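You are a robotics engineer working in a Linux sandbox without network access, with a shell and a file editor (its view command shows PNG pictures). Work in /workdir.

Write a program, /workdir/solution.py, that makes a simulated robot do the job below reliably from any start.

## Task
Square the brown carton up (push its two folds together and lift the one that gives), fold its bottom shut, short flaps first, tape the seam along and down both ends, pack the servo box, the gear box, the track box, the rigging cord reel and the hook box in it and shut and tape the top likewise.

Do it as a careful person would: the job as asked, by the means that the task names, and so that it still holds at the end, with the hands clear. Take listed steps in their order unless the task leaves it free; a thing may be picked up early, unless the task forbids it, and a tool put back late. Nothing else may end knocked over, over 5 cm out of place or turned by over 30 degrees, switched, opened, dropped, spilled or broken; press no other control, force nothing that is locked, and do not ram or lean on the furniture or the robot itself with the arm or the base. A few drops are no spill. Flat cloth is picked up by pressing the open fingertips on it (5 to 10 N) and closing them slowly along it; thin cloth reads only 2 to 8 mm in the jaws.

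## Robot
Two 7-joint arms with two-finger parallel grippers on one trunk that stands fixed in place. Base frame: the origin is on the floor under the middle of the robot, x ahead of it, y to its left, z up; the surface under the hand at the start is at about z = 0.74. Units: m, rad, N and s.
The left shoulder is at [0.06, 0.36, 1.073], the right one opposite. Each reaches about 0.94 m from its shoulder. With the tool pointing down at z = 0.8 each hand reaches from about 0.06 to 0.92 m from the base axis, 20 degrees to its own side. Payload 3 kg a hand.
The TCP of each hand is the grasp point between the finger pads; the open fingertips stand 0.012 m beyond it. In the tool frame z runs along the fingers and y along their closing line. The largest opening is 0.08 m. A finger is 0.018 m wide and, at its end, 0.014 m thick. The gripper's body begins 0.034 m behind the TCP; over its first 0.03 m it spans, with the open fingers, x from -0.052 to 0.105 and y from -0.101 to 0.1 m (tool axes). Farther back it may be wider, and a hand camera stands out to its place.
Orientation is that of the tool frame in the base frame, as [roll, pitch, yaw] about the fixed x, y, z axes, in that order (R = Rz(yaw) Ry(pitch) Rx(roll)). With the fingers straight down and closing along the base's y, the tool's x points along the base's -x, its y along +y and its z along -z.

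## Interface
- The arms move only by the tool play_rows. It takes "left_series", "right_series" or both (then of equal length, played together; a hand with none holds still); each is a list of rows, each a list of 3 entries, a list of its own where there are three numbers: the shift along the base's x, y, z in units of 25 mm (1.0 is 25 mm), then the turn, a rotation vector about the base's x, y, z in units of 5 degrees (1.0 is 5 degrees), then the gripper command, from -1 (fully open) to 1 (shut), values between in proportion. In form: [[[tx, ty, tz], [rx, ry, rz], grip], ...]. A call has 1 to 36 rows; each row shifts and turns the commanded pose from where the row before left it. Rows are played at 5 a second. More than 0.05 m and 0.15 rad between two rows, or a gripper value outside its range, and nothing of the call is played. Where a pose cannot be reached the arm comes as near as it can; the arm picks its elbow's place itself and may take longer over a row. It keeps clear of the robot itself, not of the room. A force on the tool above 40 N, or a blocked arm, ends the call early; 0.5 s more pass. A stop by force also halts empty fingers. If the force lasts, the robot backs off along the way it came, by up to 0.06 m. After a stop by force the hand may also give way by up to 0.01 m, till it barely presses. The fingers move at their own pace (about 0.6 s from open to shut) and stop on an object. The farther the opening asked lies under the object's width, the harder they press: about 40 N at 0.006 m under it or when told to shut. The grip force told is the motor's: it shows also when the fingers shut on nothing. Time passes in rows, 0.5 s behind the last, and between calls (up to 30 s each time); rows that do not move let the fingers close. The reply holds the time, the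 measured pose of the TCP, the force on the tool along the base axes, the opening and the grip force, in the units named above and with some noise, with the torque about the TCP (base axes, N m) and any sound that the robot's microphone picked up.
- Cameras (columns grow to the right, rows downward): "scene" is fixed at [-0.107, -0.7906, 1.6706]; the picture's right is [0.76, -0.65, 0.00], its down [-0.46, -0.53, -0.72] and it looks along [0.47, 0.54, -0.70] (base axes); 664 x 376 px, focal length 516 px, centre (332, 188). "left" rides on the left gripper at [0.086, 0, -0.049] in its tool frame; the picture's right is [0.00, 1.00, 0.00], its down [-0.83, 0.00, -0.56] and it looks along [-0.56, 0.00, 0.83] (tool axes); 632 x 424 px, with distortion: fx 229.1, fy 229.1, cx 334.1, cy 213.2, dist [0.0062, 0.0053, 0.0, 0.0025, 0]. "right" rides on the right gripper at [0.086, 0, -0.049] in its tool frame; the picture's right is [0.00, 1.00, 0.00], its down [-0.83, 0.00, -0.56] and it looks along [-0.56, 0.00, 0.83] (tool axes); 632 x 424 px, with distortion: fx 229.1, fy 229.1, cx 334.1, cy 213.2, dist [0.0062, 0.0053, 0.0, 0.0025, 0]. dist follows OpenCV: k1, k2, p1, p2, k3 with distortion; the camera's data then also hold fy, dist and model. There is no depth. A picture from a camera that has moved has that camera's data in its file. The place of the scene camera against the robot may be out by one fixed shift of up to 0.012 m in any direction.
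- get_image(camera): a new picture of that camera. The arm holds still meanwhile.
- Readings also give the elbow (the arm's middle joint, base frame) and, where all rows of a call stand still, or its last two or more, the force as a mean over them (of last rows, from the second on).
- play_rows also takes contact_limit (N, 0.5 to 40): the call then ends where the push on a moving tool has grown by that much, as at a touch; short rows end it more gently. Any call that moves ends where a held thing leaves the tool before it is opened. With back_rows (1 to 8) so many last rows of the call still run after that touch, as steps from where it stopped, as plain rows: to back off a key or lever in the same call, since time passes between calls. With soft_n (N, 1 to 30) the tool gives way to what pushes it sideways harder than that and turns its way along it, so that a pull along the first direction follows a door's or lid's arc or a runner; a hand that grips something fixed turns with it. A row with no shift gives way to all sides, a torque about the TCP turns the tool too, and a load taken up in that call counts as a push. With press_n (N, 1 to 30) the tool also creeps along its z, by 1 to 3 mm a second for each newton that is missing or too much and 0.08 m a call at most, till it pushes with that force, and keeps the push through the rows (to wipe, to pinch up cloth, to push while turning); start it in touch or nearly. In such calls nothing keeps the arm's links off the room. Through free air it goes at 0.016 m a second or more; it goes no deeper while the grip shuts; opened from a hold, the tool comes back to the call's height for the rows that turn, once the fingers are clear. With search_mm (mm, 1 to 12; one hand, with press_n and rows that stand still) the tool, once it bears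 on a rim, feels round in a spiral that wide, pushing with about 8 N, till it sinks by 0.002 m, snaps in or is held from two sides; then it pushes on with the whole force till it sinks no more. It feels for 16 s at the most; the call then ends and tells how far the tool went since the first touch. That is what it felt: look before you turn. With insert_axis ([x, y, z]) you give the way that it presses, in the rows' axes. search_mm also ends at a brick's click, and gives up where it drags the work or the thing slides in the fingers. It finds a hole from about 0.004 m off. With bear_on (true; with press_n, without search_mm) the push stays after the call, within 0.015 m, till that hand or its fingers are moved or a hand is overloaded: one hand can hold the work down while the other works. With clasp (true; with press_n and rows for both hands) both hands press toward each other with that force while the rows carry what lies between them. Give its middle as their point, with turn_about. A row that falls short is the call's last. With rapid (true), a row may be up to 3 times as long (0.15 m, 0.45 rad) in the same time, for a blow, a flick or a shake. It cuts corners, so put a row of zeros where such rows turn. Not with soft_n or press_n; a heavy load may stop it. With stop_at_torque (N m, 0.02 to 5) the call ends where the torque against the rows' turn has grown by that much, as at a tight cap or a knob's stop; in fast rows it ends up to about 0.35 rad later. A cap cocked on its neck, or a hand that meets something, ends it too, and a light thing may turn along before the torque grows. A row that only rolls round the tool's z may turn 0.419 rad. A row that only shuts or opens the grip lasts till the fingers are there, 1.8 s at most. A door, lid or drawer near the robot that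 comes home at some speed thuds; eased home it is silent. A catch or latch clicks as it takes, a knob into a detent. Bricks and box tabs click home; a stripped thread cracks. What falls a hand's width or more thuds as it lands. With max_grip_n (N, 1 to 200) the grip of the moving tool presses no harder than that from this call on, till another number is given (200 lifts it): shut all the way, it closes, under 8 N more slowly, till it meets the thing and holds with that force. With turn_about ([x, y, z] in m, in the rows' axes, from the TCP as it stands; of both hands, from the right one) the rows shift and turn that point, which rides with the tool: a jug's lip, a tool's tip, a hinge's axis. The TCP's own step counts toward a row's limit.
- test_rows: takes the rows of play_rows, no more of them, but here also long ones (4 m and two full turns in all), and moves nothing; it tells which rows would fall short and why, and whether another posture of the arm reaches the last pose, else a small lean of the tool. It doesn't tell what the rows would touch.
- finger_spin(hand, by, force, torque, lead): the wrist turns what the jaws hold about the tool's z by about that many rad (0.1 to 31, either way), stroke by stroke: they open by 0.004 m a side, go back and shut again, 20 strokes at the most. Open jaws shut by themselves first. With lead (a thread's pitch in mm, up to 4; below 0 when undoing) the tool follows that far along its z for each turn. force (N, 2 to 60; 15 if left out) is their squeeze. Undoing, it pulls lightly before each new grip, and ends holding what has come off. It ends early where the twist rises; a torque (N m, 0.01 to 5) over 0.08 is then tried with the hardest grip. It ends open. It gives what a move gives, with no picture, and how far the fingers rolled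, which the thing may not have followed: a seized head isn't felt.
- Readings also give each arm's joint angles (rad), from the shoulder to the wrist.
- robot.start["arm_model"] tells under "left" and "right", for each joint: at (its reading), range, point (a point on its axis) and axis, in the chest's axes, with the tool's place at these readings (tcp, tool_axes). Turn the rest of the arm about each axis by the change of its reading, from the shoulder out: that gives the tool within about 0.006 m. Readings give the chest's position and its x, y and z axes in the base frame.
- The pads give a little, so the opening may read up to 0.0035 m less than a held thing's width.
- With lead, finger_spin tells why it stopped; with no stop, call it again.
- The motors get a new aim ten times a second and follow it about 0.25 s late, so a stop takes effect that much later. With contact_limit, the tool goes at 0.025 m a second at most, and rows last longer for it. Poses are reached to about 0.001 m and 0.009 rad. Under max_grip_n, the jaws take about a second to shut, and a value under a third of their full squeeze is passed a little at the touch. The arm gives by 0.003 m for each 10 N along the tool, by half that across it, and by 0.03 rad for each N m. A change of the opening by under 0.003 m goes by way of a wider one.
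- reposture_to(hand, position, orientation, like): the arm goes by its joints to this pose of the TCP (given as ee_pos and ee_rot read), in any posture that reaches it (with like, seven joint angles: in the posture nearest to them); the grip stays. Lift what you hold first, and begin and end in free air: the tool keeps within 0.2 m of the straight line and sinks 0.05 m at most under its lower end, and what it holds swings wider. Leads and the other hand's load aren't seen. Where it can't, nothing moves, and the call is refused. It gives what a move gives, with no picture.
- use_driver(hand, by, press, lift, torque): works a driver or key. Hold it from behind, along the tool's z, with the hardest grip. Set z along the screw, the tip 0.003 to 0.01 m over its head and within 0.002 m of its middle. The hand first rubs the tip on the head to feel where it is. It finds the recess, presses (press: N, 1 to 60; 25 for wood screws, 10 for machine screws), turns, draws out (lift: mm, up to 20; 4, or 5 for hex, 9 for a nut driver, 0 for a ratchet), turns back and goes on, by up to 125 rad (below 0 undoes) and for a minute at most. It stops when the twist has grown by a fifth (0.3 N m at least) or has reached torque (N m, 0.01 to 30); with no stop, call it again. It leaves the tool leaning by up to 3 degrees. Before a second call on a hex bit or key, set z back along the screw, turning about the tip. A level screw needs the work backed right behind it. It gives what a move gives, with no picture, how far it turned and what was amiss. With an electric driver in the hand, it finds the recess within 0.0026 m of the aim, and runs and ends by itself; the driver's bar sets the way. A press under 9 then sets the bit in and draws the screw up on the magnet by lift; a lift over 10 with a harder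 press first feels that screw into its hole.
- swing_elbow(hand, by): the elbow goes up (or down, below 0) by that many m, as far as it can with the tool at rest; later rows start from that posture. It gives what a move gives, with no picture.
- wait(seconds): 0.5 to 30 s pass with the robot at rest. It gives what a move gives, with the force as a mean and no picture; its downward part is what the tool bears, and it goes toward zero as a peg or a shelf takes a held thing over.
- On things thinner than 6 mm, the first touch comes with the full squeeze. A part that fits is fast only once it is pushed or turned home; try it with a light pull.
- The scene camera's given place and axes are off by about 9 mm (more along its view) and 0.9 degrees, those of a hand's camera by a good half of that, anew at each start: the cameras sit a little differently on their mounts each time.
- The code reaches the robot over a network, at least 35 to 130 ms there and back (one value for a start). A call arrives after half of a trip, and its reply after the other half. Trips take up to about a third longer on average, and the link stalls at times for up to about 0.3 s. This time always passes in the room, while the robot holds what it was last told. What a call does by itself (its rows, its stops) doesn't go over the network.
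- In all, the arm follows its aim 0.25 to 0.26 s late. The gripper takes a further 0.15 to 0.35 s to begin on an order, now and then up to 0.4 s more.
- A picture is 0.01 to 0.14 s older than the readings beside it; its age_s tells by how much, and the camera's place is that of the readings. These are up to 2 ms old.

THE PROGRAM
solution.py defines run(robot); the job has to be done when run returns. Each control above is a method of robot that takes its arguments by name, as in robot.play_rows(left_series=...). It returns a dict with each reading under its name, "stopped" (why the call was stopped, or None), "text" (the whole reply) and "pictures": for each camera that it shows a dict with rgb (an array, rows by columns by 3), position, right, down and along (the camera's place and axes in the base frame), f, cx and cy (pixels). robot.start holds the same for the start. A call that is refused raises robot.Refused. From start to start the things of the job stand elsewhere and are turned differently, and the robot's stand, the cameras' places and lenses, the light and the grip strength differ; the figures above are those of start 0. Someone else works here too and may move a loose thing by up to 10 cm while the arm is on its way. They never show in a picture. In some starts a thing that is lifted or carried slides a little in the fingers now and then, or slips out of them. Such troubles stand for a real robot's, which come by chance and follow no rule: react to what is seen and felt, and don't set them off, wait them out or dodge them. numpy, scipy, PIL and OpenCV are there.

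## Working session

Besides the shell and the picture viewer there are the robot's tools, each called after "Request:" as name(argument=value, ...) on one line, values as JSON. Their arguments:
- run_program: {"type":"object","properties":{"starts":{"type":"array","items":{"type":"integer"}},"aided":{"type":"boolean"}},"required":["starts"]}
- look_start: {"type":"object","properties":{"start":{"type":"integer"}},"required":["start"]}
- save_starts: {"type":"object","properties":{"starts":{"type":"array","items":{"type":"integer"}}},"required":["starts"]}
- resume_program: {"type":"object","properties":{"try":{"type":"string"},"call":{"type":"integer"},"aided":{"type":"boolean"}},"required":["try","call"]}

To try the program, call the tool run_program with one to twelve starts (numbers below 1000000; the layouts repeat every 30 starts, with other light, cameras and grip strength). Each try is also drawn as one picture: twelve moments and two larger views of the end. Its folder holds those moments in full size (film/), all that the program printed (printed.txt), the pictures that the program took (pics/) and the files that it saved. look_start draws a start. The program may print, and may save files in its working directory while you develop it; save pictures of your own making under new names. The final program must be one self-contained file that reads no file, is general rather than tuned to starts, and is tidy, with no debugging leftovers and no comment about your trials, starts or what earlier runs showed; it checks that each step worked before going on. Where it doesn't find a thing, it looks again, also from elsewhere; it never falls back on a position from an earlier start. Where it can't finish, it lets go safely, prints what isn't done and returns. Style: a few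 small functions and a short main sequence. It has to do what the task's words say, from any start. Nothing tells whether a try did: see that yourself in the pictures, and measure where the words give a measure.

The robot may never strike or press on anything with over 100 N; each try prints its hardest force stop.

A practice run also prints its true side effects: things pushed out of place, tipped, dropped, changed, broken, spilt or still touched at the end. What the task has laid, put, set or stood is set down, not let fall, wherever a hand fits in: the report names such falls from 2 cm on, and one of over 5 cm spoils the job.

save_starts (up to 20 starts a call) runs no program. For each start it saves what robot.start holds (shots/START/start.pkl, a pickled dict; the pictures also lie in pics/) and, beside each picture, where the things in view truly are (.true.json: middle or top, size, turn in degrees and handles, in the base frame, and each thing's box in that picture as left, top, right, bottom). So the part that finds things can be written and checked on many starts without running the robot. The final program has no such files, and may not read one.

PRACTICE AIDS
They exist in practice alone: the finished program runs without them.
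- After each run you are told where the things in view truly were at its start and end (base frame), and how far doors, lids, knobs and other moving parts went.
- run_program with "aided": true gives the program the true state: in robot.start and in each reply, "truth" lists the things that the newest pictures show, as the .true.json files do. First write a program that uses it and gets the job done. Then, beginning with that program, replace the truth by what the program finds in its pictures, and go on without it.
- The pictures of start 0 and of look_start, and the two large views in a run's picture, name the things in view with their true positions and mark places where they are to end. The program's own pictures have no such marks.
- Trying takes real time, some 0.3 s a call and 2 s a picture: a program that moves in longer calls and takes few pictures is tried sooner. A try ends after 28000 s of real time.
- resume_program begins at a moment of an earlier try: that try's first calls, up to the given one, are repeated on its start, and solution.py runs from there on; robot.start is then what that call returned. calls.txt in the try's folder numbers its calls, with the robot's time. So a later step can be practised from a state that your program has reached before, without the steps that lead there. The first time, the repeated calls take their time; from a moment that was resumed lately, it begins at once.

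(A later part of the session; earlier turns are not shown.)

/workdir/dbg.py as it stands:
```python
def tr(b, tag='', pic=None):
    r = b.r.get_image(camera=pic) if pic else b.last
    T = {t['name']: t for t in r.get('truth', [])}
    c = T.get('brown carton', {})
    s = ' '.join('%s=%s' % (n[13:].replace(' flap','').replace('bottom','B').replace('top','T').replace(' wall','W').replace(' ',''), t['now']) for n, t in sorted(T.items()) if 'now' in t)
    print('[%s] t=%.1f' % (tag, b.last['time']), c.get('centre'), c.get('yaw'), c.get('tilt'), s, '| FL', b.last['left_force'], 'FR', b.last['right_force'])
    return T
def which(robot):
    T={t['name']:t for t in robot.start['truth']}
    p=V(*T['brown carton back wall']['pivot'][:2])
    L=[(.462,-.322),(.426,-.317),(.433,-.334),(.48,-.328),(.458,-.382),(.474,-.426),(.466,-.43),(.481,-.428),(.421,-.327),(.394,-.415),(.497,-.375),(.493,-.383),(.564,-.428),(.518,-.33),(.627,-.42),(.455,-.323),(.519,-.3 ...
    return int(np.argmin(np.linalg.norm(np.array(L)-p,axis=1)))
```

View /workdir/v/a.png

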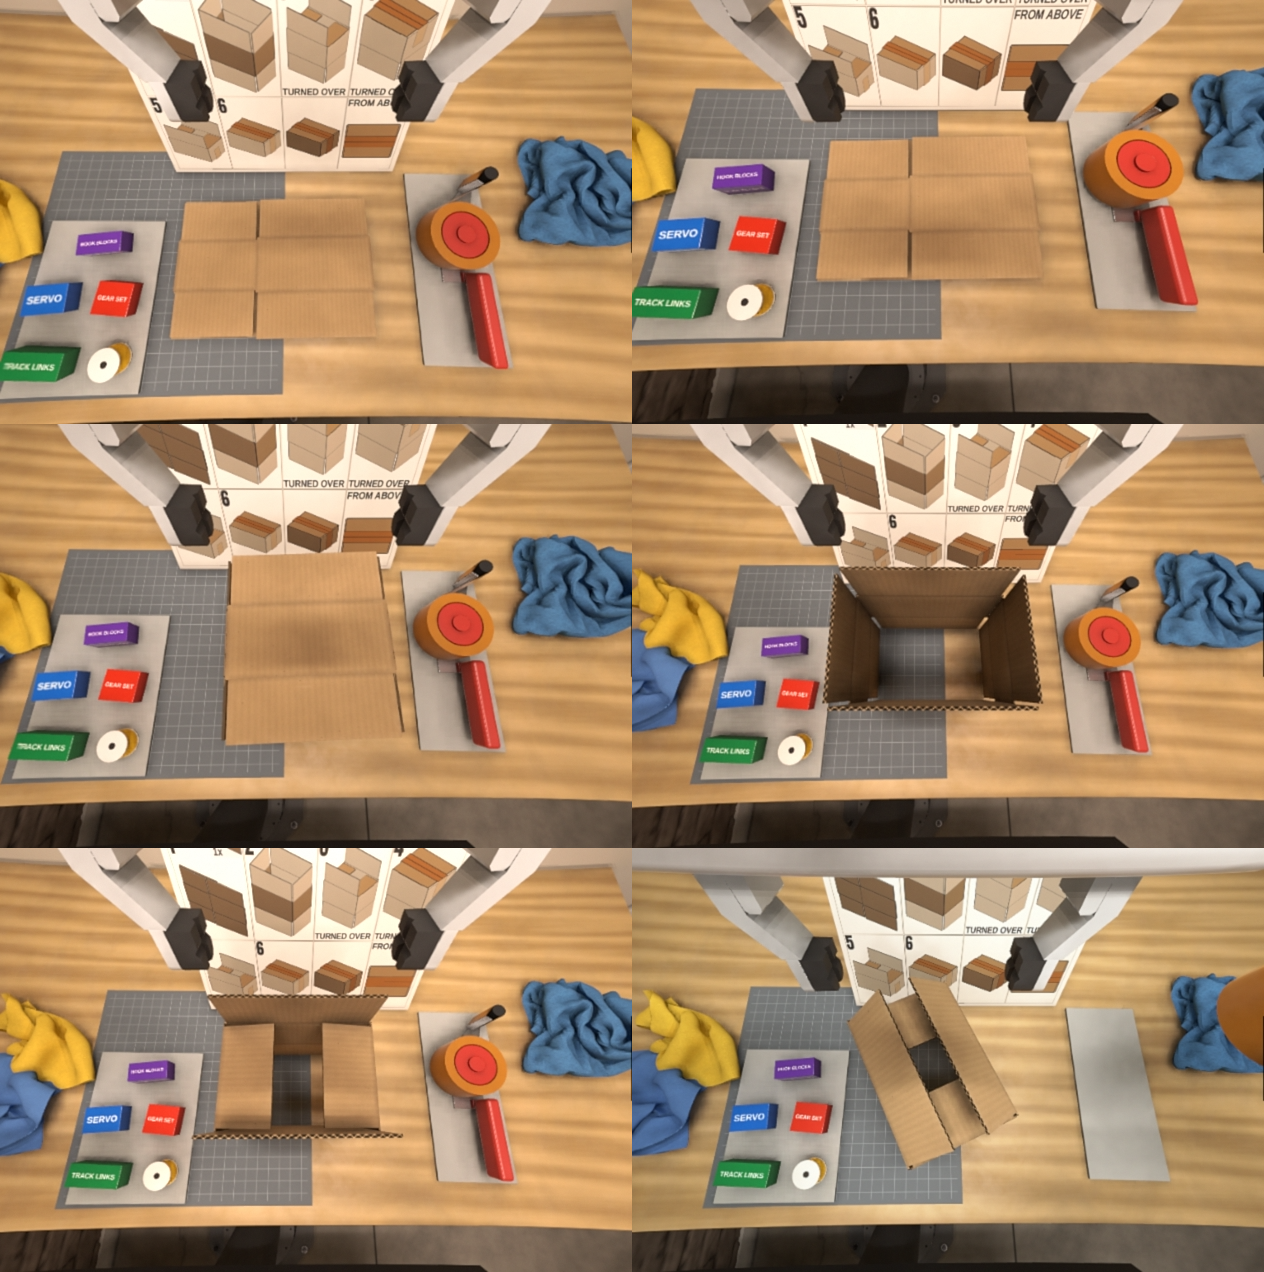

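Request:
run_program(starts=[20,26,14,22,28,9,12,0], aided=true)

```text
start 20: the program ran to its end; ended at 72 s after 29 calls; force stops 0; side effects: none; picture: runs/044_start20/film.png
truly, at the start (base frame, m): brown carton middle [0.61, -0.191, 0.742], turned -88.0 degrees; servo box middle [0.602, 0.088, 0.759], turned -83.0 degrees; brown carton inside top [0.57, -0.192, 0.813], turned -88.0 degrees; gear box middle [0.607, -0.012, 0.758], turned -92.0 degrees; track box middle [0.513, 0.075, 0.76], turned -90.0 degrees; rigging cord reel middle [0.518, -0.026, 0.76], turned 93.0 degrees; hook box middle [0.692, 0.028, 0.761], turned -81.0 degrees; brown carton back bottom flap middle [0.532, -0.333, 0.751], turned to 0.0 degrees (shut 90.0, open 0.0); brown carton right bottom flap middle [0.537, -0.363, 0.744], turned to -0.0 degrees (shut 90.0, open 0.0); brown carton back wall middle [0.613, -0.331, 0.751], turned to 178.0 degrees (shut 90.0, open 0.0); brown carton right wall middle [0.614, -0.361, 0.744], turned to 2.0 degrees (shut 90.0, open 0.0); brown carton front bottom flap middle [0.528, -0.193, 0.742], turned to 0.0 degrees (shut 90.0, open 0.0); brown carton left bottom flap middle [0.531, -0.163, 0.748], turned to 0.0 degrees (shut 90.0, open 0.0); brown carton back top flap middle [0.695, -0.328, 0.751], turned to 0.0 degrees (shut 90.0, open 0.0); brown carton right top flap middle [0.691, -0.359, 0.744], turned to -0.0 degrees (shut 90.0, open 0.0); brown carton left wall middle [0.609, -0.161, 0.748], turned to 2.0 degrees (shut 90.0, open 0.0)
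truly, at the end (base frame, m): brown carton middle [0.477, -0.245, 0.856], turned -90.0 degrees; servo box middle [0.602, 0.088, 0.759], turned -83.0 degrees; brown carton inside top [0.549, -0.246, 0.896], turned -90.0 degrees; gear box middle [0.607, -0.012, 0.758], turned -92.0 degrees; track box middle [0.513, 0.075, 0.76], turned -90.0 degrees; rigging cord reel middle [0.518, -0.026, 0.76], turned 93.0 degrees; hook box middle [0.692, 0.028, 0.761], turned -81.0 degrees; brown carton left bottom flap middle [0.55, -0.144, 0.934], turned to 0.0 degrees (shut 90.0, open 0.0); brown carton right bottom flap middle [0.548, -0.348, 0.934], turned to 0.0 degrees (shut 90.0, open 0.0); brown carton back bottom flap middle [0.621, -0.247, 0.938], turned to 0.0 degrees (shut 90.0, open 0.0); brown carton front bottom flap middle [0.477, -0.245, 0.938], turned to 0.2 degrees (shut 90.0, open 0.0); brown carton left wall middle [0.55, -0.144, 0.856], turned to 89.7 degrees (shut 90.0, open 0.0); brown carton right wall middle [0.548, -0.348, 0.856], turned to 89.7 degrees (shut 90.0, open 0.0); brown carton back wall middle [0.621, -0.247, 0.856], turned to 90.3 degrees (shut 90.0, open 0.0); brown carton left top flap middle [0.55, -0.144, 0.779], turned to 0.0 degrees (shut 90.0, open 0.0); brown carton right top flap middle [0.548, -0.348, 0.779], turned to -0.0 degrees (shut 90.0, open 0.0)
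truly, parts that move: brown carton back bottom flap turns from 90 (shut) to 0 (open) degrees: 0 at the start, 0 to 0 on the way, 0 at the end; brown carton right bottom flap turns from 90 (shut) to 0 (open) degrees: -0 at the start, -0 to -0 on the way, 0 at the end; brown carton back wall turns from 90 (shut) to 0 (open) degrees: 178 at the start, 45 to 178 on the way, 90.3 at the end; brown carton right wall turns from 90 (shut) to 0 (open) degrees: 2 at the start, 2 to 135 on the way, 89.7 at the end; brown carton front bottom flap turns from 90 (shut) to 0 (open) degrees: 0 at the start, 0 to 0.2 on the way, 0.2 at the end; brown carton left bottom flap turns from 90 (shut) to 0 (open) degrees: 0 at the start, 0 to 0 on the way, 0 at the end; brown carton back top flap turns from 90 (shut) to 0 (open) degrees: 0 at the start, 0 to 0 on the way, 0 at the end; brown carton right top flap turns from 90 (shut) to 0 (open) degrees: -0 at the start, -0 to -0 on the way, -0 at the end

start 26: the program ran to its end; ended at 61 s after 22 calls; force stops 1, the hardest at 40 N; side effects: none; picture: runs/044_start26/film.png
truly, at the start (base frame, m): brown carton middle [0.517, -0.042, 0.742], turned -75.0 degrees; servo box middle [0.483, 0.248, 0.76], turned -86.0 degrees; brown carton inside top [0.479, -0.052, 0.813], turned -75.0 degrees; gear box middle [0.483, 0.148, 0.758], turned -95.0 degrees; track box middle [0.393, 0.239, 0.761], turned -93.0 degrees; rigging cord reel middle [0.393, 0.137, 0.76], turned 90.0 degrees; hook box middle [0.57, 0.183, 0.761], turned -84.0 degrees; brown carton back wall middle [0.554, -0.177, 0.751], turned to 178.0 degrees (shut 90.0, open 0.0); brown carton back top flap middle [0.632, -0.156, 0.751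], turned to 0.0 degrees (shut 90.0, open 0.0); brown carton back bottom flap middle [0.475, -0.198, 0.751], turned to 0.0 degrees (shut 90.0, open 0.0); brown carton right wall middle [0.561, -0.206, 0.744], turned to 2.0 degrees (shut 90.0, open 0.0); brown carton left wall middle [0.509, -0.013, 0.748], turned to 2.0 degrees (shut 90.0, open 0.0); brown carton front top flap middle [0.595, -0.021, 0.742], turned to 0.0 degrees (shut 90.0, open 0.0); brown carton front bottom flap middle [0.438, -0.063, 0.742], turned to 0.0 degrees (shut 90.0, open 0.0); brown carton right top flap middle [0.636, -0.186, 0.744], turned to -0.0 degrees (shut 90.0, open 0.0); goods board middle [0.478, 0.198, 0.743], turned -90.0 degrees
truly, at the end (base frame, m): brown carton middle [0.551, -0.164, 0.742], turned -75.0 degrees; servo box middle [0.483, 0.248, 0.76], turned -86.0 degrees; gear box middle [0.483, 0.148, 0.758], turned -95.0 degrees; track box middle [0.393, 0.239, 0.761], turned -93.0 degrees; rigging cord reel middle [0.393, 0.137, 0.76], turned 90.0 degrees; hook box middle [0.57, 0.183, 0.761], turned -84.0 degrees; brown carton right wall middle [0.578, -0.268, 0.813], turned to 85.8 degrees (shut 90.0, open 0.0); brown carton left wall middle [0.526, -0.071, 0.814], turned to 85.8 degrees (shut 90.0, open 0.0); brown carton right bottom flap middle [0.503, -0.287, 0.813], turned to -0.0 degrees (shut 90.0, open 0.0); brown carton left bottom flap middle [0.451, -0.09, 0.814], turned to 0.0 degrees (shut 90.0, open 0.0); brown carton right top flap middle [0.653, -0.248, 0.813], turned to -0.0 degrees (shut 90.0, open 0.0); brown carton left top flap middle [0.601, -0.051, 0.814], turned to 0.0 degrees (shut 90.0, open 0.0); red tape gun middle [0.508, -0.381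, 0.775], turned -9.0 degrees; brown carton back wall middle [0.553, -0.174, 0.885], turned to 94.2 degrees (shut 90.0, open 0.0); tape gun board middle [0.506, -0.381, 0.743], turned -99.0 degrees; brown carton back bottom flap middle [0.475, -0.195, 0.885], turned to 0.0 degrees (shut 90.0, open 0.0)
truly, parts that move: brown carton back wall turns from 90 (shut) to 0 (open) degrees: 178 at the start, 45 to 178 on the way, 94.2 at the end; brown carton back top flap turns from 90 (shut) to 0 (open) degrees: 0 at the start, 0 to 0 on the way, 0 at the end; brown carton back bottom flap turns from 90 (shut) to 0 (open) degrees: 0 at the start, 0 to 0 on the way, 0 at the end; brown carton right wall turns from 90 (shut) to 0 (open) degrees: 2 at the start, 2 to 135 on the way, 85.8 at the end; brown carton left wall turns from 90 (shut) to 0 (open) degrees: 2 at the start, 2 to 135 on the way, 85.8 at the end; brown carton front top flap turns from 90 (shut) to 0 (open) degrees: 0 at the start, 0 to 0.3 on the way, 0.3 at the end; brown carton front bottom flap turns from 90 (shut) to 0 (open) degrees: 0 at the start, 0 to 0.1 on the way, 0.1 at the end; brown carton right top flap turns from 90 (shut) to 0 (open) degrees: -0 at the start, -0 to -0 on the way, -0 at the end

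start 14: the program ran to its end; ended at 300 s after 127 calls; force stops 0; side effects: kit carton right is still touched; kit carton back bottom is still touched; picture: runs/044_start14/film.png
truly, at the start (base frame, m): brown carton middle [0.56, -0.19, 0.742], turned -74.0 degrees; servo box middle [0.549, 0.09, 0.759], turned -83.0 degrees; brown carton inside top [0.522, -0.201, 0.813], turned -74.0 degrees; gear box middle [0.554, -0.01, 0.758], turned -92.0 degrees; track box middle [0.46, 0.078, 0.76], turned -90.0 degrees; rigging cord reel middle [0.464, -0.024, 0.76], turned 93.0 degrees; hook box middle [0.639, 0.029, 0.761], turned -81.0 degrees; brown carton back bottom flap middle [0.521, -0.347, 0.751], turned to 0.0 degrees (shut 90.0, open 0.0); brown carton back wall middle [0.599, -0.324, 0.751], turned to 178.0 degrees (shut 90.0, open 0.0); brown carton front bottom flap middle [0.482, -0.212, 0.742], turned to 0.0 degrees (shut 90.0, open 0.0); brown carton left bottom flap middle [0.477, -0.182, 0.748], turned to 0.0 degrees (shut 90.0, open 0.0); brown carton left wall middle [0.552, -0.161, 0.748], turned to 2.0 degrees (shut 90.0, open 0.0); brown carton back top flap middle [0.677, -0.302, 0.751], turned to 0.0 degrees (shut 90.0, open 0.0); brown carton front top flap middle [0.638, -0.167, 0.742], turned to 0.0 degrees (shut 90.0, open 0.0); brown carton left top flap middle [0.626, -0.139, 0.748], turned to 0.0 degrees (shut 90.0, open 0.0); red tape gun middle [0.569, -0.548, 0.775], turned 0.0 degrees
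truly, at the end (base frame, m): brown carton middle [0.24, -0.222, 0.813], turned -160.0 degrees; servo box middle [0.549, 0.09, 0.759], turned -83.0 degrees; gear box middle [0.554, -0.01, 0.758], turned -92.0 degrees; track box middle [0.46, 0.078, 0.76], turned -90.0 degrees; rigging cord reel middle [0.464, -0.024, 0.76], turned 93.0 degrees; hook box middle [0.639, 0.029, 0.761], turned -81.0 degrees; brown carton left wall middle [0.345, -0.261, 0.87], turned to 89.9 degrees (shut 90.0, open 0.0); brown carton left top flap middle [0.381, -0.261, 0.801], turned to 1.4 degrees (shut 90.0, open 0.0); brown carton left bottom flap middle [0.294, -0.271, 0.892], turned to 86.5 degrees (shut 90.0, open 0.0); brown carton back wall middle [0.278, -0.36, 0.833], turned to 90.1 degrees (shut 90.0, open 0.0); brown carton back top flap middle [0.317, -0.359, 0.762], turned to 0.7 degrees (shut 90.0, open 0.0); goods board middle [0.547, 0.04, 0.743], turned -87.0 degrees; brown carton back bottom flap middle [0.238, -0.334, 0.891], turned to 48.1 degrees (shut 90.0, open 0.0); red tape gun middle [0.571, -0.549, 0.775], turned 0.0 degrees; tape gun board middle [0.568, -0.548, 0.743], turned -90.0 degrees; brown carton front bottom flap middle [0.214, -0.247, 0.878], turned to 47.0 degrees (shut 90.0, open 0.0)
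truly, parts that move: brown carton back bottom flap turns from 90 (shut) to 0 (open) degrees: 0 at the start, -0.1 to 87.7 on the way, 48.1 at the end; brown carton back wall turns from 90 (shut) to 0 (open) degrees: 178 at the start, 45 to 178 on the way, 90.1 at the end; brown carton front bottom flap turns from 90 (shut) to 0 (open) degrees: 0 at the start, 0 to 85.5 on the way, 47 at the end; brown carton left bottom flap turns from 90 (shut) to 0 (open) degrees: 0 at the start, 0 to 134.5 on the way, 86.5 at the end; brown carton left wall turns from 90 (shut) to 0 (open) degrees: 2 at the start, 2 to 135 on the way, 89.9 at the end; brown carton back top flap turns from 90 (shut) to 0 (open) degrees: 0 at the start, -0.3 to 1.6 on the way, 0.7 at the end; brown carton front top flap turns from 90 (shut) to 0 (open) degrees: 0 at the start, 0 to 1.2 on the way, -0 at the end; brown carton left top flap turns from 90 (shut) to 0 (open) degrees: 0 at the start, 0 to 1.6 on the way, 1.4 at the end

start 22: the program ran to its end; ended at 328 s after 139 calls; force stops 1, the hardest at 50 N; side effects: gear pack is still touched; kit carton right is still touched; picture: runs/044_start22/film.png
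truly, at the start (base frame, m): brown carton middle [0.585, -0.138, 0.742], turned -68.0 degrees; servo box middle [0.605, 0.145, 0.759], turned -86.0 degrees; brown carton inside top [0.548, -0.153, 0.813], turned -68.0 degrees; gear box middle [0.605, 0.045, 0.758], turned -95.0 degrees; track box middle [0.515, 0.137, 0.76], turned -93.0 degrees; rigging cord reel middle [0.515, 0.035, 0.76], turned 90.0 degrees; hook box middle [0.692, 0.08, 0.761], turned -84.0 degrees; brown carton back bottom flap middle [0.562, -0.299, 0.751], turned to 0.0 degrees (shut 90.0, open 0.0); blue bench towel middle [0.595, 0.34, 0.756]; brown carton back wall middle [0.637, -0.268, 0.751], turned to 178.0 degrees (shut 90.0, open 0.0); brown carton right bottom flap middle [0.577, -0.325, 0.744], turned to -0.0 degrees (shut 90.0, open 0.0); brown carton front bottom flap middle [0.509, -0.169, 0.742], turned to 0.0 degrees (shut 90.0, open 0.0); yellow duster middle [0.735, 0.309, 0.756]; brown carton left bottom flap middle [0.502, -0.139, 0.748], turned to 0.0 degrees (shut 90.0, open 0.0); brown carton right wall middle [0.648, -0.296, 0.744], turned to 2.0 degrees (shut 90.0, open 0.0); brown carton left wall middle [0.574, -0.111, 0.748], turned to 2.0 degrees (shut 90.0, open 0.0)
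truly, at the end (base frame, m): brown carton middle [0.559, -0.21, 0.844], turned -109.0 degrees; servo box middle [0.605, 0.145, 0.759], turned -86.0 degrees; gear box middle [0.605, -0.19, 0.901], turned -90.0 degrees; track box middle [0.515, 0.137, 0.76], turned -93.0 degrees; rigging cord reel middle [0.515, 0.035, 0.76], turned 90.0 degrees; hook box middle [0.692, 0.08, 0.761], turned -84.0 degrees; brown carton front bottom flap middle [0.581, -0.263, 0.843], turned to 90.3 degrees (shut 90.0, open 0.0); brown carton right wall middle [0.523, -0.272, 0.946], turned to 89.5 degrees (shut 90.0, open 0.0); brown carton front top flap middle [0.488, -0.169, 0.844], turned to 0.8 degrees (shut 90.0, open 0.0); brown carton right top flap middle [0.456, -0.233, 0.946], turned to 0.1 degrees (shut 90.0, open 0.0); brown carton back bottom flap middle [0.544, -0.326, 0.844], turned to 90.0 degrees (shut 90.0, open 0.0); brown carton back wall middle [0.487, -0.334, 0.844], turned to 90.5 degrees (shut 90.0, open 0.0); brown carton back top flap middle [0.417, -0.293, 0.844], turned to 0.5 degrees (shut 90.0, open 0.0); leaflet middle [0.888, -0.225, 0.873], turned -87.0 degrees; goods board middle [0.6, 0.095, 0.743], turned -90.0 degrees; red tape gun middle [0.6, -0.529, 0.775], turned 1.0 degrees
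truly, parts that move: brown carton back bottom flap turns from 90 (shut) to 0 (open) degrees: 0 at the start, -0.1 to 90.3 on the way, 90 at the end; brown carton back wall turns from 90 (shut) to 0 (open) degrees: 178 at the start, 45 to 178 on the way, 90.5 at the end; brown carton right bottom flap turns from 90 (shut) to 0 (open) degrees: -0 at the start, -0 to 134.5 on the way, 89.9 at the end; brown carton front bottom flap turns from 90 (shut) to 0 (open) degrees: 0 at the start, 0 to 90.3 on the way, 90.3 at the end; brown carton left bottom flap turns from 90 (shut) to 0 (open) degrees: 0 at the start, 0 to 134.4 on the way, 89.9 at the end; brown carton right wall turns from 90 (shut) to 0 (open) degrees: 2 at the start, 2 to 135 on the way, 89.5 at the end; brown carton left wall turns from 90 (shut) to 0 (open) degrees: 2 at the start, 2 to 135 on the way, 89.5 at the end; brown carton back top flap turns from 90 (shut) to 0 (open) degrees: 0 at the start, -0.3 to 1.4 on the way, 0.5 at the end

start 28: the program ran to its end; ended at 668 s after 294 calls; force stops 0; side effects: none; picture: runs/044_start28/film.png
truly, at the start (base frame, m): brown carton middle [0.488, -0.033, 0.742], turned -106.0 degrees; servo box middle [0.455, 0.245, 0.759], turned -86.0 degrees; brown carton inside top [0.45, -0.022, 0.813], turned -106.0 degrees; gear box middle [0.455, 0.145, 0.758], turned -95.0 degrees; track box middle [0.365, 0.237, 0.76], turned -93.0 degrees; rigging cord reel middle [0.365, 0.135, 0.76], turned 90.0 degrees; hook box middle [0.542, 0.18, 0.761], turned -84.0 degrees; yellow duster middle [0.585, 0.409, 0.756]; blue bench towel middle [0.445, 0.44, 0.756]; brown carton back top flap middle [0.527, -0.19, 0.751], turned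 to 0.0 degrees (shut 90.0, open 0.0); brown carton back wall middle [0.449, -0.167, 0.751], turned to 178.0 degrees (shut 90.0, open 0.0); leaflet middle [0.751, -0.137, 0.873], turned -88.0 degrees; goods board middle [0.45, 0.195, 0.743], turned -90.0 degrees; brown carton right wall middle [0.44, -0.196, 0.744], turned to 2.0 degrees (shut 90.0, open 0.0); brown carton front top flap middle [0.566, -0.056, 0.742], turned to 0.0 degrees (shut 90.0, open 0.0); brown carton left top flap middle [0.571, -0.026, 0.748], turned to 0.0 degrees (shut 90.0, open 0.0)
truly, at the end (base frame, m): brown carton middle [0.456, -0.017, 0.787], turned 26.0 degrees; servo box middle [0.499, -0.11, 0.756], turned -65.0 degrees; brown carton inside top [0.488, -0.081, 0.748], turned 26.0 degrees; gear box middle [0.471, -0.051, 0.755], turned -65.0 degrees; hook box middle [0.535, -0.085, 0.762], turned -66.0 degrees; red tape gun middle [0.45, -0.401, 0.775], turned 15.0 degrees; goods board middle [0.45, 0.195, 0.743], turned -90.0 degrees; tape gun board middle [0.454, -0.403, 0.743], turned -75.0 degrees; brown carton front top flap middle [0.472, -0.049, 0.833], turned to 90.3 degrees (shut 90.0, open 0.0); brown carton right top flap middle [0.547, -0.052, 0.829], turned to 90.0 degrees (shut 90.0, open 0.0); brown carton left top flap middle [0.428, -0.11, 0.829], turned to 90.0 degrees (shut 90.0, open 0.0); brown carton back top flap middle [0.504, -0.114, 0.833], turned to 90.1 degrees (shut 90.0, open 0.0); blue bench towel middle [0.445, 0.44, 0.756]; blue club t-shirt middle [0.605, -0.665, 0.771]; yellow duster middle [0.585, 0.409, 0.756]
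truly, parts that move: brown carton back top flap turns from 90 (shut) to 0 (open) degrees: 0 at the start, -0.4 to 90.3 on the way, 90.1 at the end; brown carton back wall turns from 90 (shut) to 0 (open) degrees: 178 at the start, 45 to 178 on the way, 90.1 at the end; brown carton right wall turns from 90 (shut) to 0 (open) degrees: 2 at the start, 2 to 135 on the way, 89.9 at the end; brown carton front top flap turns from 90 (shut) to 0 (open) degrees: 0 at the start, 0 to 90.3 on the way, 90.3 at the end; brown carton left top flap turns from 90 (shut) to 0 (open) degrees: 0 at the start, -1.1 to 134.4 on the way, 90 at the end; brown carton left bottom flap turns from 90 (shut) to 0 (open) degrees: 0 at the start, 0 to 134.6 on the way, 89.7 at the end; brown carton left wall turns from 90 (shut) to 0 (open) degrees: 2 at the start, 2 to 135 on the way, 89.9 at the end; brown carton front bottom flap turns from 90 (shut) to 0 (open) degrees: 0 at the start, 0 to 90.3 on the way, 90 at the end

start 9: the program ran to its end; ended at 12 s after 7 calls; force stops 1, the hardest at 40 N; side effects: none; picture: runs/044_start9/film.png
truly, at the start (base frame, m): brown carton middle [0.436, -0.179, 0.742], turned -100.0 degrees; servo box middle [0.455, 0.095, 0.759], turned -86.0 degrees; brown carton inside top [0.397, -0.172, 0.813], turned -100.0 degrees; gear box middle [0.455, -0.005, 0.758], turned -95.0 degrees; track box middle [0.365, 0.087, 0.76], turned -93.0 degrees; rigging cord reel middle [0.365, -0.015, 0.76], turned 90.0 degrees; hook box middle [0.542, 0.03, 0.761], turned -84.0 degrees; leaflet middle [0.75, -0.275, 0.873], turned -90.0 degrees; goods board middle [0.45, 0.045, 0.743], turned -90.0 degrees; yellow duster middle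 [0.585, 0.259, 0.756]; brown carton back top flap middle [0.492, -0.331, 0.751], turned to 0.0 degrees (shut 90.0, open 0.0); brown carton right top flap middle [0.482, -0.36, 0.744], turned to -0.0 degrees (shut 90.0, open 0.0); blue bench towel middle [0.445, 0.29, 0.756]; brown carton front top flap middle [0.516, -0.193, 0.742], turned to 0.0 degrees (shut 90.0, open 0.0); brown carton left top flap middle [0.517, -0.163, 0.748], turned to 0.0 degrees (shut 90.0, open 0.0); brown carton back wall middle [0.411, -0.317, 0.751], turned to 178.0 degrees (shut 90.0, open 0.0)
truly, at the end (base frame, m): brown carton middle [0.436, -0.179, 0.742], turned -100.0 degrees; servo box middle [0.455, 0.095, 0.759], turned -86.0 degrees; brown carton inside top [0.397, -0.172, 0.813], turned -100.0 degrees; gear box middle [0.455, -0.005, 0.758], turned -95.0 degrees; track box middle [0.365, 0.087, 0.76], turned -93.0 degrees; rigging cord reel middle [0.365, -0.015, 0.76], turned 90.0 degrees; hook box middle [0.542, 0.03, 0.761], turned -84.0 degrees; brown carton left wall middle [0.441, -0.15, 0.748], turned to 2.0 degrees (shut 90.0, open 0.0); brown carton right wall middle [0.406, -0.347, 0.744], turned to 2.0 degrees (shut 90.0, open 0.0); brown carton right bottom flap middle [0.33, -0.333, 0.744], turned to -0.0 degrees (shut 90.0, open 0.0); goods board middle [0.45, 0.045, 0.743], turned -90.0 degrees; brown carton left top flap middle [0.517, -0.163, 0.748], turned to 0.0 degrees (shut 90.0, open 0.0); brown carton left bottom flap middle [0.365, -0.136, 0.748], turned to 0.0 degrees (shut 90.0, open 0.0); brown carton back wall middle [0.411, -0.317, 0.751], turned to 178.0 degrees (shut 90.0, open 0.0); brown carton right top flap middle [0.482, -0.36, 0.744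], turned to -0.0 degrees (shut 90.0, open 0.0); brown carton back bottom flap middle [0.331, -0.303, 0.751], turned to 0.0 degrees (shut 90.0, open 0.0)
truly, parts that move: brown carton back top flap turns from 90 (shut) to 0 (open) degrees: 0 at the start, 0 to 0 on the way, 0 at the end; brown carton right top flap turns from 90 (shut) to 0 (open) degrees: -0 at the start, -0 to -0 on the way, -0 at the end; brown carton front top flap turns from 90 (shut) to 0 (open) degrees: 0 at the start, 0 to 0 on the way, 0 at the end; brown carton left top flap turns from 90 (shut) to 0 (open) degrees: 0 at the start, 0 to 0 on the way, 0 at the end; brown carton back wall turns from 90 (shut) to 0 (open) degrees: 178 at the start, 178 to 178 on the way, 178 at the end; brown carton right wall turns from 90 (shut) to 0 (open) degrees: 2 at the start, 2 to 2 on the way, 2 at the end; brown carton left wall turns from 90 (shut) to 0 (open) degrees: 2 at the start, 2 to 2 on the way, 2 at the end; brown carton back bottom flap turns from 90 (shut) to 0 (open) degrees: 0 at the start, 0 to 0 on the way, 0 at the end

start 12: the program ran to its end; ended at 76 s after 27 calls; force stops 0; side effects: none; picture: runs/044_start12/film.png
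truly, at the start (base frame, m): brown carton middle [0.604, -0.191, 0.742], turned -99.0 degrees; servo box middle [0.605, 0.095, 0.759], turned -86.0 degrees; brown carton inside top [0.565, -0.185, 0.813], turned -99.0 degrees; gear box middle [0.605, -0.005, 0.758], turned -95.0 degrees; track box middle [0.515, 0.087, 0.76], turned -93.0 degrees; rigging cord reel middle [0.515, -0.015, 0.76], turned 90.0 degrees; hook box middle [0.692, 0.03, 0.761], turned -84.0 degrees; brown carton back bottom flap middle [0.5, -0.316, 0.751], turned to 0.0 degrees (shut 90.0, open 0.0); brown carton back wall middle [0.581, -0.329, 0.751], turned to 178.0 degrees (shut 90.0, open 0.0); brown carton front bottom flap middle [0.523, -0.178, 0.742], turned to 0.0 degrees (shut 90.0, open 0.0); brown carton left bottom flap middle [0.532, -0.149, 0.748], turned to 0.0 degrees (shut 90.0, open 0.0); blue bench towel middle [0.595, 0.29, 0.756]; brown carton back top flap middle [0.661, -0.343, 0.751], turned to 0.0 degrees (shut 90.0, open 0.0); brown carton left wall middle [0.609, -0.161, 0.748], turned to 2.0 degrees (shut 90.0, open 0.0); yellow duster middle [0.735, 0.259, 0.756]; goods board middle [0.6, 0.045, 0.743], turned -90.0 degrees
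truly, at the end (base frame, m): brown carton middle [0.466, -0.242, 0.856], turned -89.0 degrees; servo box middle [0.605, 0.095, 0.759], turned -86.0 degrees; brown carton inside top [0.537, -0.242, 0.896], turned -89.0 degrees; gear box middle [0.605, -0.005, 0.758], turned -95.0 degrees; track box middle [0.515, 0.087, 0.76], turned -93.0 degrees; rigging cord reel middle [0.515, -0.015, 0.76], turned 90.0 degrees; hook box middle [0.692, 0.03, 0.761], turned -84.0 degrees; brown carton right bottom flap middle [0.538, -0.344, 0.934], turned to -0.0 degrees (shut 90.0, open 0.0); brown carton front bottom flap middle [0.466, -0.242, 0.938], turned to 0.5 degrees (shut 90.0, open 0.0); brown carton right wall middle [0.539, -0.344, 0.856], turned to 89.4 degrees (shut 90.0, open 0.0); brown carton back bottom flap middle [0.609, -0.242, 0.938], turned to 0.0 degrees (shut 90.0, open 0.0); brown carton back wall middle [0.609, -0.242, 0.856], turned to 90.6 degrees (shut 90.0, open 0.0); brown carton right top flap middle [0.538, -0.344, 0.779], turned to -0.0 degrees (shut 90.0, open 0.0); brown carton left bottom flap middle [0.537, -0.14, 0.934], turned to 0.0 degrees (shut 90.0, open 0.0); red tape gun middle [0.602, -0.557, 0.775], turned 6.0 degrees; brown carton front top flap middle [0.466, -0.242, 0.775], turned to 0.1 degrees (shut 90.0, open 0.0)
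truly, parts that move: brown carton back bottom flap turns from 90 (shut) to 0 (open) degrees: 0 at the start, 0 to 0 on the way, 0 at the end; brown carton back wall turns from 90 (shut) to 0 (open) degrees: 178 at the start, 45 to 178 on the way, 90.6 at the end; brown carton front bottom flap turns from 90 (shut) to 0 (open) degrees: 0 at the start, 0 to 0.5 on the way, 0.5 at the end; brown carton left bottom flap turns from 90 (shut) to 0 (open) degrees: 0 at the start, 0 to 0 on the way, 0 at the end; brown carton back top flap turns from 90 (shut) to 0 (open) degrees: 0 at the start, 0 to 0 on the way, 0 at the end; brown carton left wall turns from 90 (shut) to 0 (open) degrees: 2 at the start, 2 to 135 on the way, 89.4 at the end; brown carton left top flap turns from 90 (shut) to 0 (open) degrees: 0 at the start, 0 to 0 on the way, 0 at the end; brown carton front top flap turns from 90 (shut) to 0 (open) degrees: 0 at the start, 0 to 0.1 on the way, 0.1 at the end

start 0: the program ran to its end; ended at 378 s after 170 calls; force stops 0; side effects: none; picture: runs/044_start0/film.png
truly, at the start (base frame, m): brown carton middle [0.423, -0.085, 0.742], turned -81.0 degrees; servo box middle [0.422, 0.191, 0.759], turned -87.0 degrees; brown carton inside top [0.384, -0.091, 0.813], turned -81.0 degrees; gear box middle [0.421, 0.091, 0.758], turned -96.0 degrees; track box middle [0.332, 0.184, 0.76], turned -94.0 degrees; rigging cord reel middle [0.331, 0.082, 0.76], turned 89.0 degrees; hook box middle [0.508, 0.124, 0.761], turned -85.0 degrees; blue bench towel middle [0.445, 0.39, 0.756]; goods board middle [0.417, 0.141, 0.743], turned -91.0 degrees; yellow duster middle [0.585, 0.358, 0.756]; brown carton back wall middle [0.446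, -0.223, 0.751], turned to 178.0 degrees (shut 90.0, open 0.0); brown carton back top flap middle [0.526, -0.21, 0.751], turned to 0.0 degrees (shut 90.0, open 0.0); brown carton back bottom flap middle [0.365, -0.236, 0.751], turned to 0.0 degrees (shut 90.0, open 0.0); brown carton front top flap middle [0.504, -0.072, 0.742], turned to 0.0 degrees (shut 90.0, open 0.0); leaflet middle [0.75, -0.175, 0.873], turned -90.0 degrees; brown carton left top flap middle [0.495, -0.043, 0.748], turned to 0.0 degrees (shut 90.0, open 0.0)
truly, at the end (base frame, m): brown carton middle [0.483, -0.063, 0.787], turned 0.0 degrees; gear box middle [0.483, -0.1, 0.756], turned -90.0 degrees; track box middle [0.433, -0.134, 0.761], turned -90.0 degrees; rigging cord reel middle [0.331, 0.082, 0.76], turned 89.0 degrees; hook box middle [0.521, -0.023, 0.755], turned -88.0 degrees; brown carton right top flap middle [0.585, -0.135, 0.865], turned to -0.0 degrees (shut 90.0, open 0.0); brown carton back top flap middle [0.483, -0.206, 0.869], turned to 0.5 degrees (shut 90.0, open 0.0); brown carton front top flap middle [0.483, -0.063, 0.869], turned to 0.9 degrees (shut 90.0, open 0.0); brown carton left top flap middle [0.382, -0.134, 0.865], turned to -0.0 degrees (shut 90.0, open 0.0); brown carton right wall middle [0.585, -0.135, 0.787], turned to 89.8 degrees (shut 90.0, open 0.0); brown carton back wall middle [0.483, -0.206, 0.787], turned to 90.2 degrees (shut 90.0, open 0.0); brown carton right bottom flap middle [0.55, -0.135, 0.746], turned to 89.9 degrees (shut 90.0, open 0.0); brown carton left wall middle [0.382, -0.134, 0.787], turned to 89.8 degrees (shut 90.0, open 0.0); brown carton left bottom flap middle [0.417, -0.134, 0.746], turned to 89.9 degrees (shut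 90.0, open 0.0); leaflet middle [0.75, -0.175, 0.873], turned -90.0 degrees; red tape gun middle [0.468, -0.463, 0.775], turned -1.0 degrees
truly, parts that move: brown carton back wall turns from 90 (shut) to 0 (open) degrees: 178 at the start, 45 to 178 on the way, 90.2 at the end; brown carton back top flap turns from 90 (shut) to 0 (open) degrees: 0 at the start, -1.3 to 0.6 on the way, 0.5 at the end; brown carton back bottom flap turns from 90 (shut) to 0 (open) degrees: 0 at the start, -0.2 to 90.3 on the way, 90 at the end; brown carton front top flap turns from 90 (shut) to 0 (open) degrees: 0 at the start, 0 to 0.9 on the way, 0.9 at the end; brown carton left top flap turns from 90 (shut) to 0 (open) degrees: 0 at the start, 0 to 0 on the way, -0 at the end; brown carton left wall turns from 90 (shut) to 0 (open) degrees: 2 at the start, 2 to 135.1 on the way, 89.8 at the end; brown carton front bottom flap turns from 90 (shut) to 0 (open) degrees: 0 at the start, 0 to 90.3 on the way, 90.3 at the end; brown carton left bottom flap turns from 90 (shut) to 0 (open) degrees: 0 at the start, 0 to 134.2 on the way, 89.9 at the end
```

```bash
cd /workdir; ls; cat p.sh mk.sh; wc -l src/*; cat src/a_core.py
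```

```text
bx.py
dbg.py
e1.py
e2.py
e3.py
e4.py
e5.py
e5h.py
e6.py
fl.py
geo.py
gn.py
ik.py
lay.py
lay2.py
lib0.py
lib1.py
looks.py
mk.sh
mont.py
p.sh
pics
runs
shots
solution.py
sq.py
src
start0
t1.py
t2.py
t3.py
t_creep.py
t_long.py
t_tape.py
t_wall.py
tp.py
v
#!/bin/bash
# p.sh [run-prefix] [sed]
r=${1:-$(ls /workdir/runs | tail -1 | cut -c1-3)}
for d in /workdir/runs/$r*; do echo "== $d $(tail -1 $d/calls.txt)"; cat $(find $d -name log.txt) | sed -E "$2"; done; date
#!/bin/bash
# mk.sh eyes stage
cd /workdir/src; (cat a_core.py dbg.py ${1:-b_truth.py} c_job.py d_main.py; echo "STAGE=${2:-0}") > /workdir/solution.py
  147 src/a_core.py
   22 src/b_truth.py
  313 src/c_job.py
   61 src/d_main.py
   24 src/dbg.py
  567 total
"""Erects a carton, tapes its bottom, packs five goods in it and tapes its top."""
import cv2
import numpy as np
from scipy.optimize import least_squares
from scipy.spatial.transform import Rotation

X, Y, Z = np.eye(3)
HANDS = ('left', 'right')
TABLE = 0.74
BOARD = TABLE + 0.006
TIP = 0.012                           # fingertips beyond the TCP
HALF_LENGTH, HALF_WIDTH = 0.1, 0.07   # carton, to the hinges
FLAP = 0.07
UPRIGHT, UPTURNED = 0.0475, 0.116     # height of the carton's middle on its bottom and on its open top flaps
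ROLLER = np.array([-0.1915, -0.032, -0.002])   # the tape gun's roller in the tool frame


class Trouble(Exception):
    """A step did not go as it should."""


# ---------------------------------------------------------------- geometry

def vec(*values):
    return np.array(values, float)


def unit(v):
    return v / np.linalg.norm(v)


def sind(degrees):
    return np.sin(np.radians(degrees))


def cosd(degrees):
    return np.cos(np.radians(degrees))


def rot(axis, degrees):
    return Rotation.from_rotvec(unit(axis) * np.radians(degrees)).as_matrix()


def heading(degrees):
    return vec(cosd(degrees), sind(degrees), 0)


def bearing(v):
    return np.degrees(np.arctan2(v[1], v[0]))


def frame(z, x):
    """Tool orientation with the fingers along z and the camera on the side of x."""
    z = unit(z)
    x = unit(x - z * (x @ z))
    return np.column_stack([x, np.cross(z, x), z])


DOWN = frame(-Z, -X)


def jaws(opening):
    return max(-1.0, 1 - opening / 0.04)


def shifted(pose, by):
    return (pose[0] + by, *pose[1:])


# ---------------------------------------------------------------- motion

class Arms:
    """Moves the hands through waypoints (position, orientation, grip); None keeps a value."""

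    def __init__(self, robot):
        self.robot, self.now, self.heard = robot, robot.start, ''
        self.grip = {h: jaws(self.now[h + '_opening']) for h in HANDS}
        self.aim = {h: self.pose(h) for h in HANDS}

    def pose(self, hand):
        return np.array(self.now[hand + '_ee_pos']), Rotation.from_euler('xyz', self.now[hand + '_ee_rot']).as_matrix()

    def force(self, hand):
        return np.array(self.now[hand + '_force'])

    def opening(self, hand):
        return self.now[hand + '_opening']

    def by(self, hand, shift):
        return (self.aim[hand][0] + shift,)

    def rows(self, ways, step, turn):
        series = {h: [] for h in ways}
        for i in range(max(map(len, ways.values()))):
            legs = {}
            for hand, way in ways.items():
                old = (*self.aim[hand], self.grip[hand])
                given = (*(way[i] if i < len(way) else ()), None, None, None)
                p, R, self.grip[hand] = (o if g is None else g for o, g in zip(old, given))
                legs[hand] = p - old[0], Rotation.from_matrix(R @ old[1].T).as_rotvec()
                self.aim[hand] = p, R
            count = int(max(max(np.linalg.norm(s) / step, np.linalg.norm(t) / turn) for s, t in legs.values())) + 1
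            for hand, (s, t) in legs.items():
                row = [(s / count / 0.025).tolist(), (np.degrees(t) / count / 5).tolist(), float(self.grip[hand])]
                series[hand] += [row] * count
        return series

    def move(self, left=None, right=None, step=0.04, turn=0.14, still=0, **options):
        ways = {h: way + [()] * still for h, way in zip(HANDS, (left, right)) if way}
        series = self.rows(ways, step, turn)
        self.heard = ''
        for i in range(0, len(series[next(iter(ways))]), 36):
            self.now = self.robot.play_rows(**{h + '_series': s[i:i + 36] for h, s in series.items()}, **options)
            self.heard += ''.join(line for line in self.now['text'].splitlines() if line.startswith('heard'))
            dbg_move(self)
            if self.now['stopped']:
                self.aim = {h: self.pose(h) if h in ways else self.aim[h] for h in HANDS}
                raise Trouble(self.now['stopped'])
        for hand in ways:
            if 'press_n' in options:
                self.aim[hand] = self.pose(hand)
            elif np.linalg.norm(self.pose(hand)[0] - self.aim[hand][0]) > 0.02:
                self.aim[hand] = self.pose(hand)
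                raise Trouble('the %s hand fell short' % hand)

    def one(self, hand, way, **options):
        self.move(**{hand: way}, **options)

    def pairs(self, way, **options):
        left, right = zip(*way)
        self.move(list(left), list(right), **options)

    def squeeze(self, hand, grip):
        self.one(hand, [(None, None, grip)], still=4)

    def wait(self, seconds):
        self.now = self.robot.wait(seconds=seconds)

    def park(self, *hands):
        """Straight up, then out to the hand's own side."""
        ways = {}
        for hand in hands or HANDS:
            p = self.aim[hand][0]
            ways[hand] = [(vec(p[0], p[1], max(p[2], 1.08)),), (vec(0.46, 0.2 if hand == 'left' else -0.45, 1.12), DOWN)]
        self.move(**ways)
```

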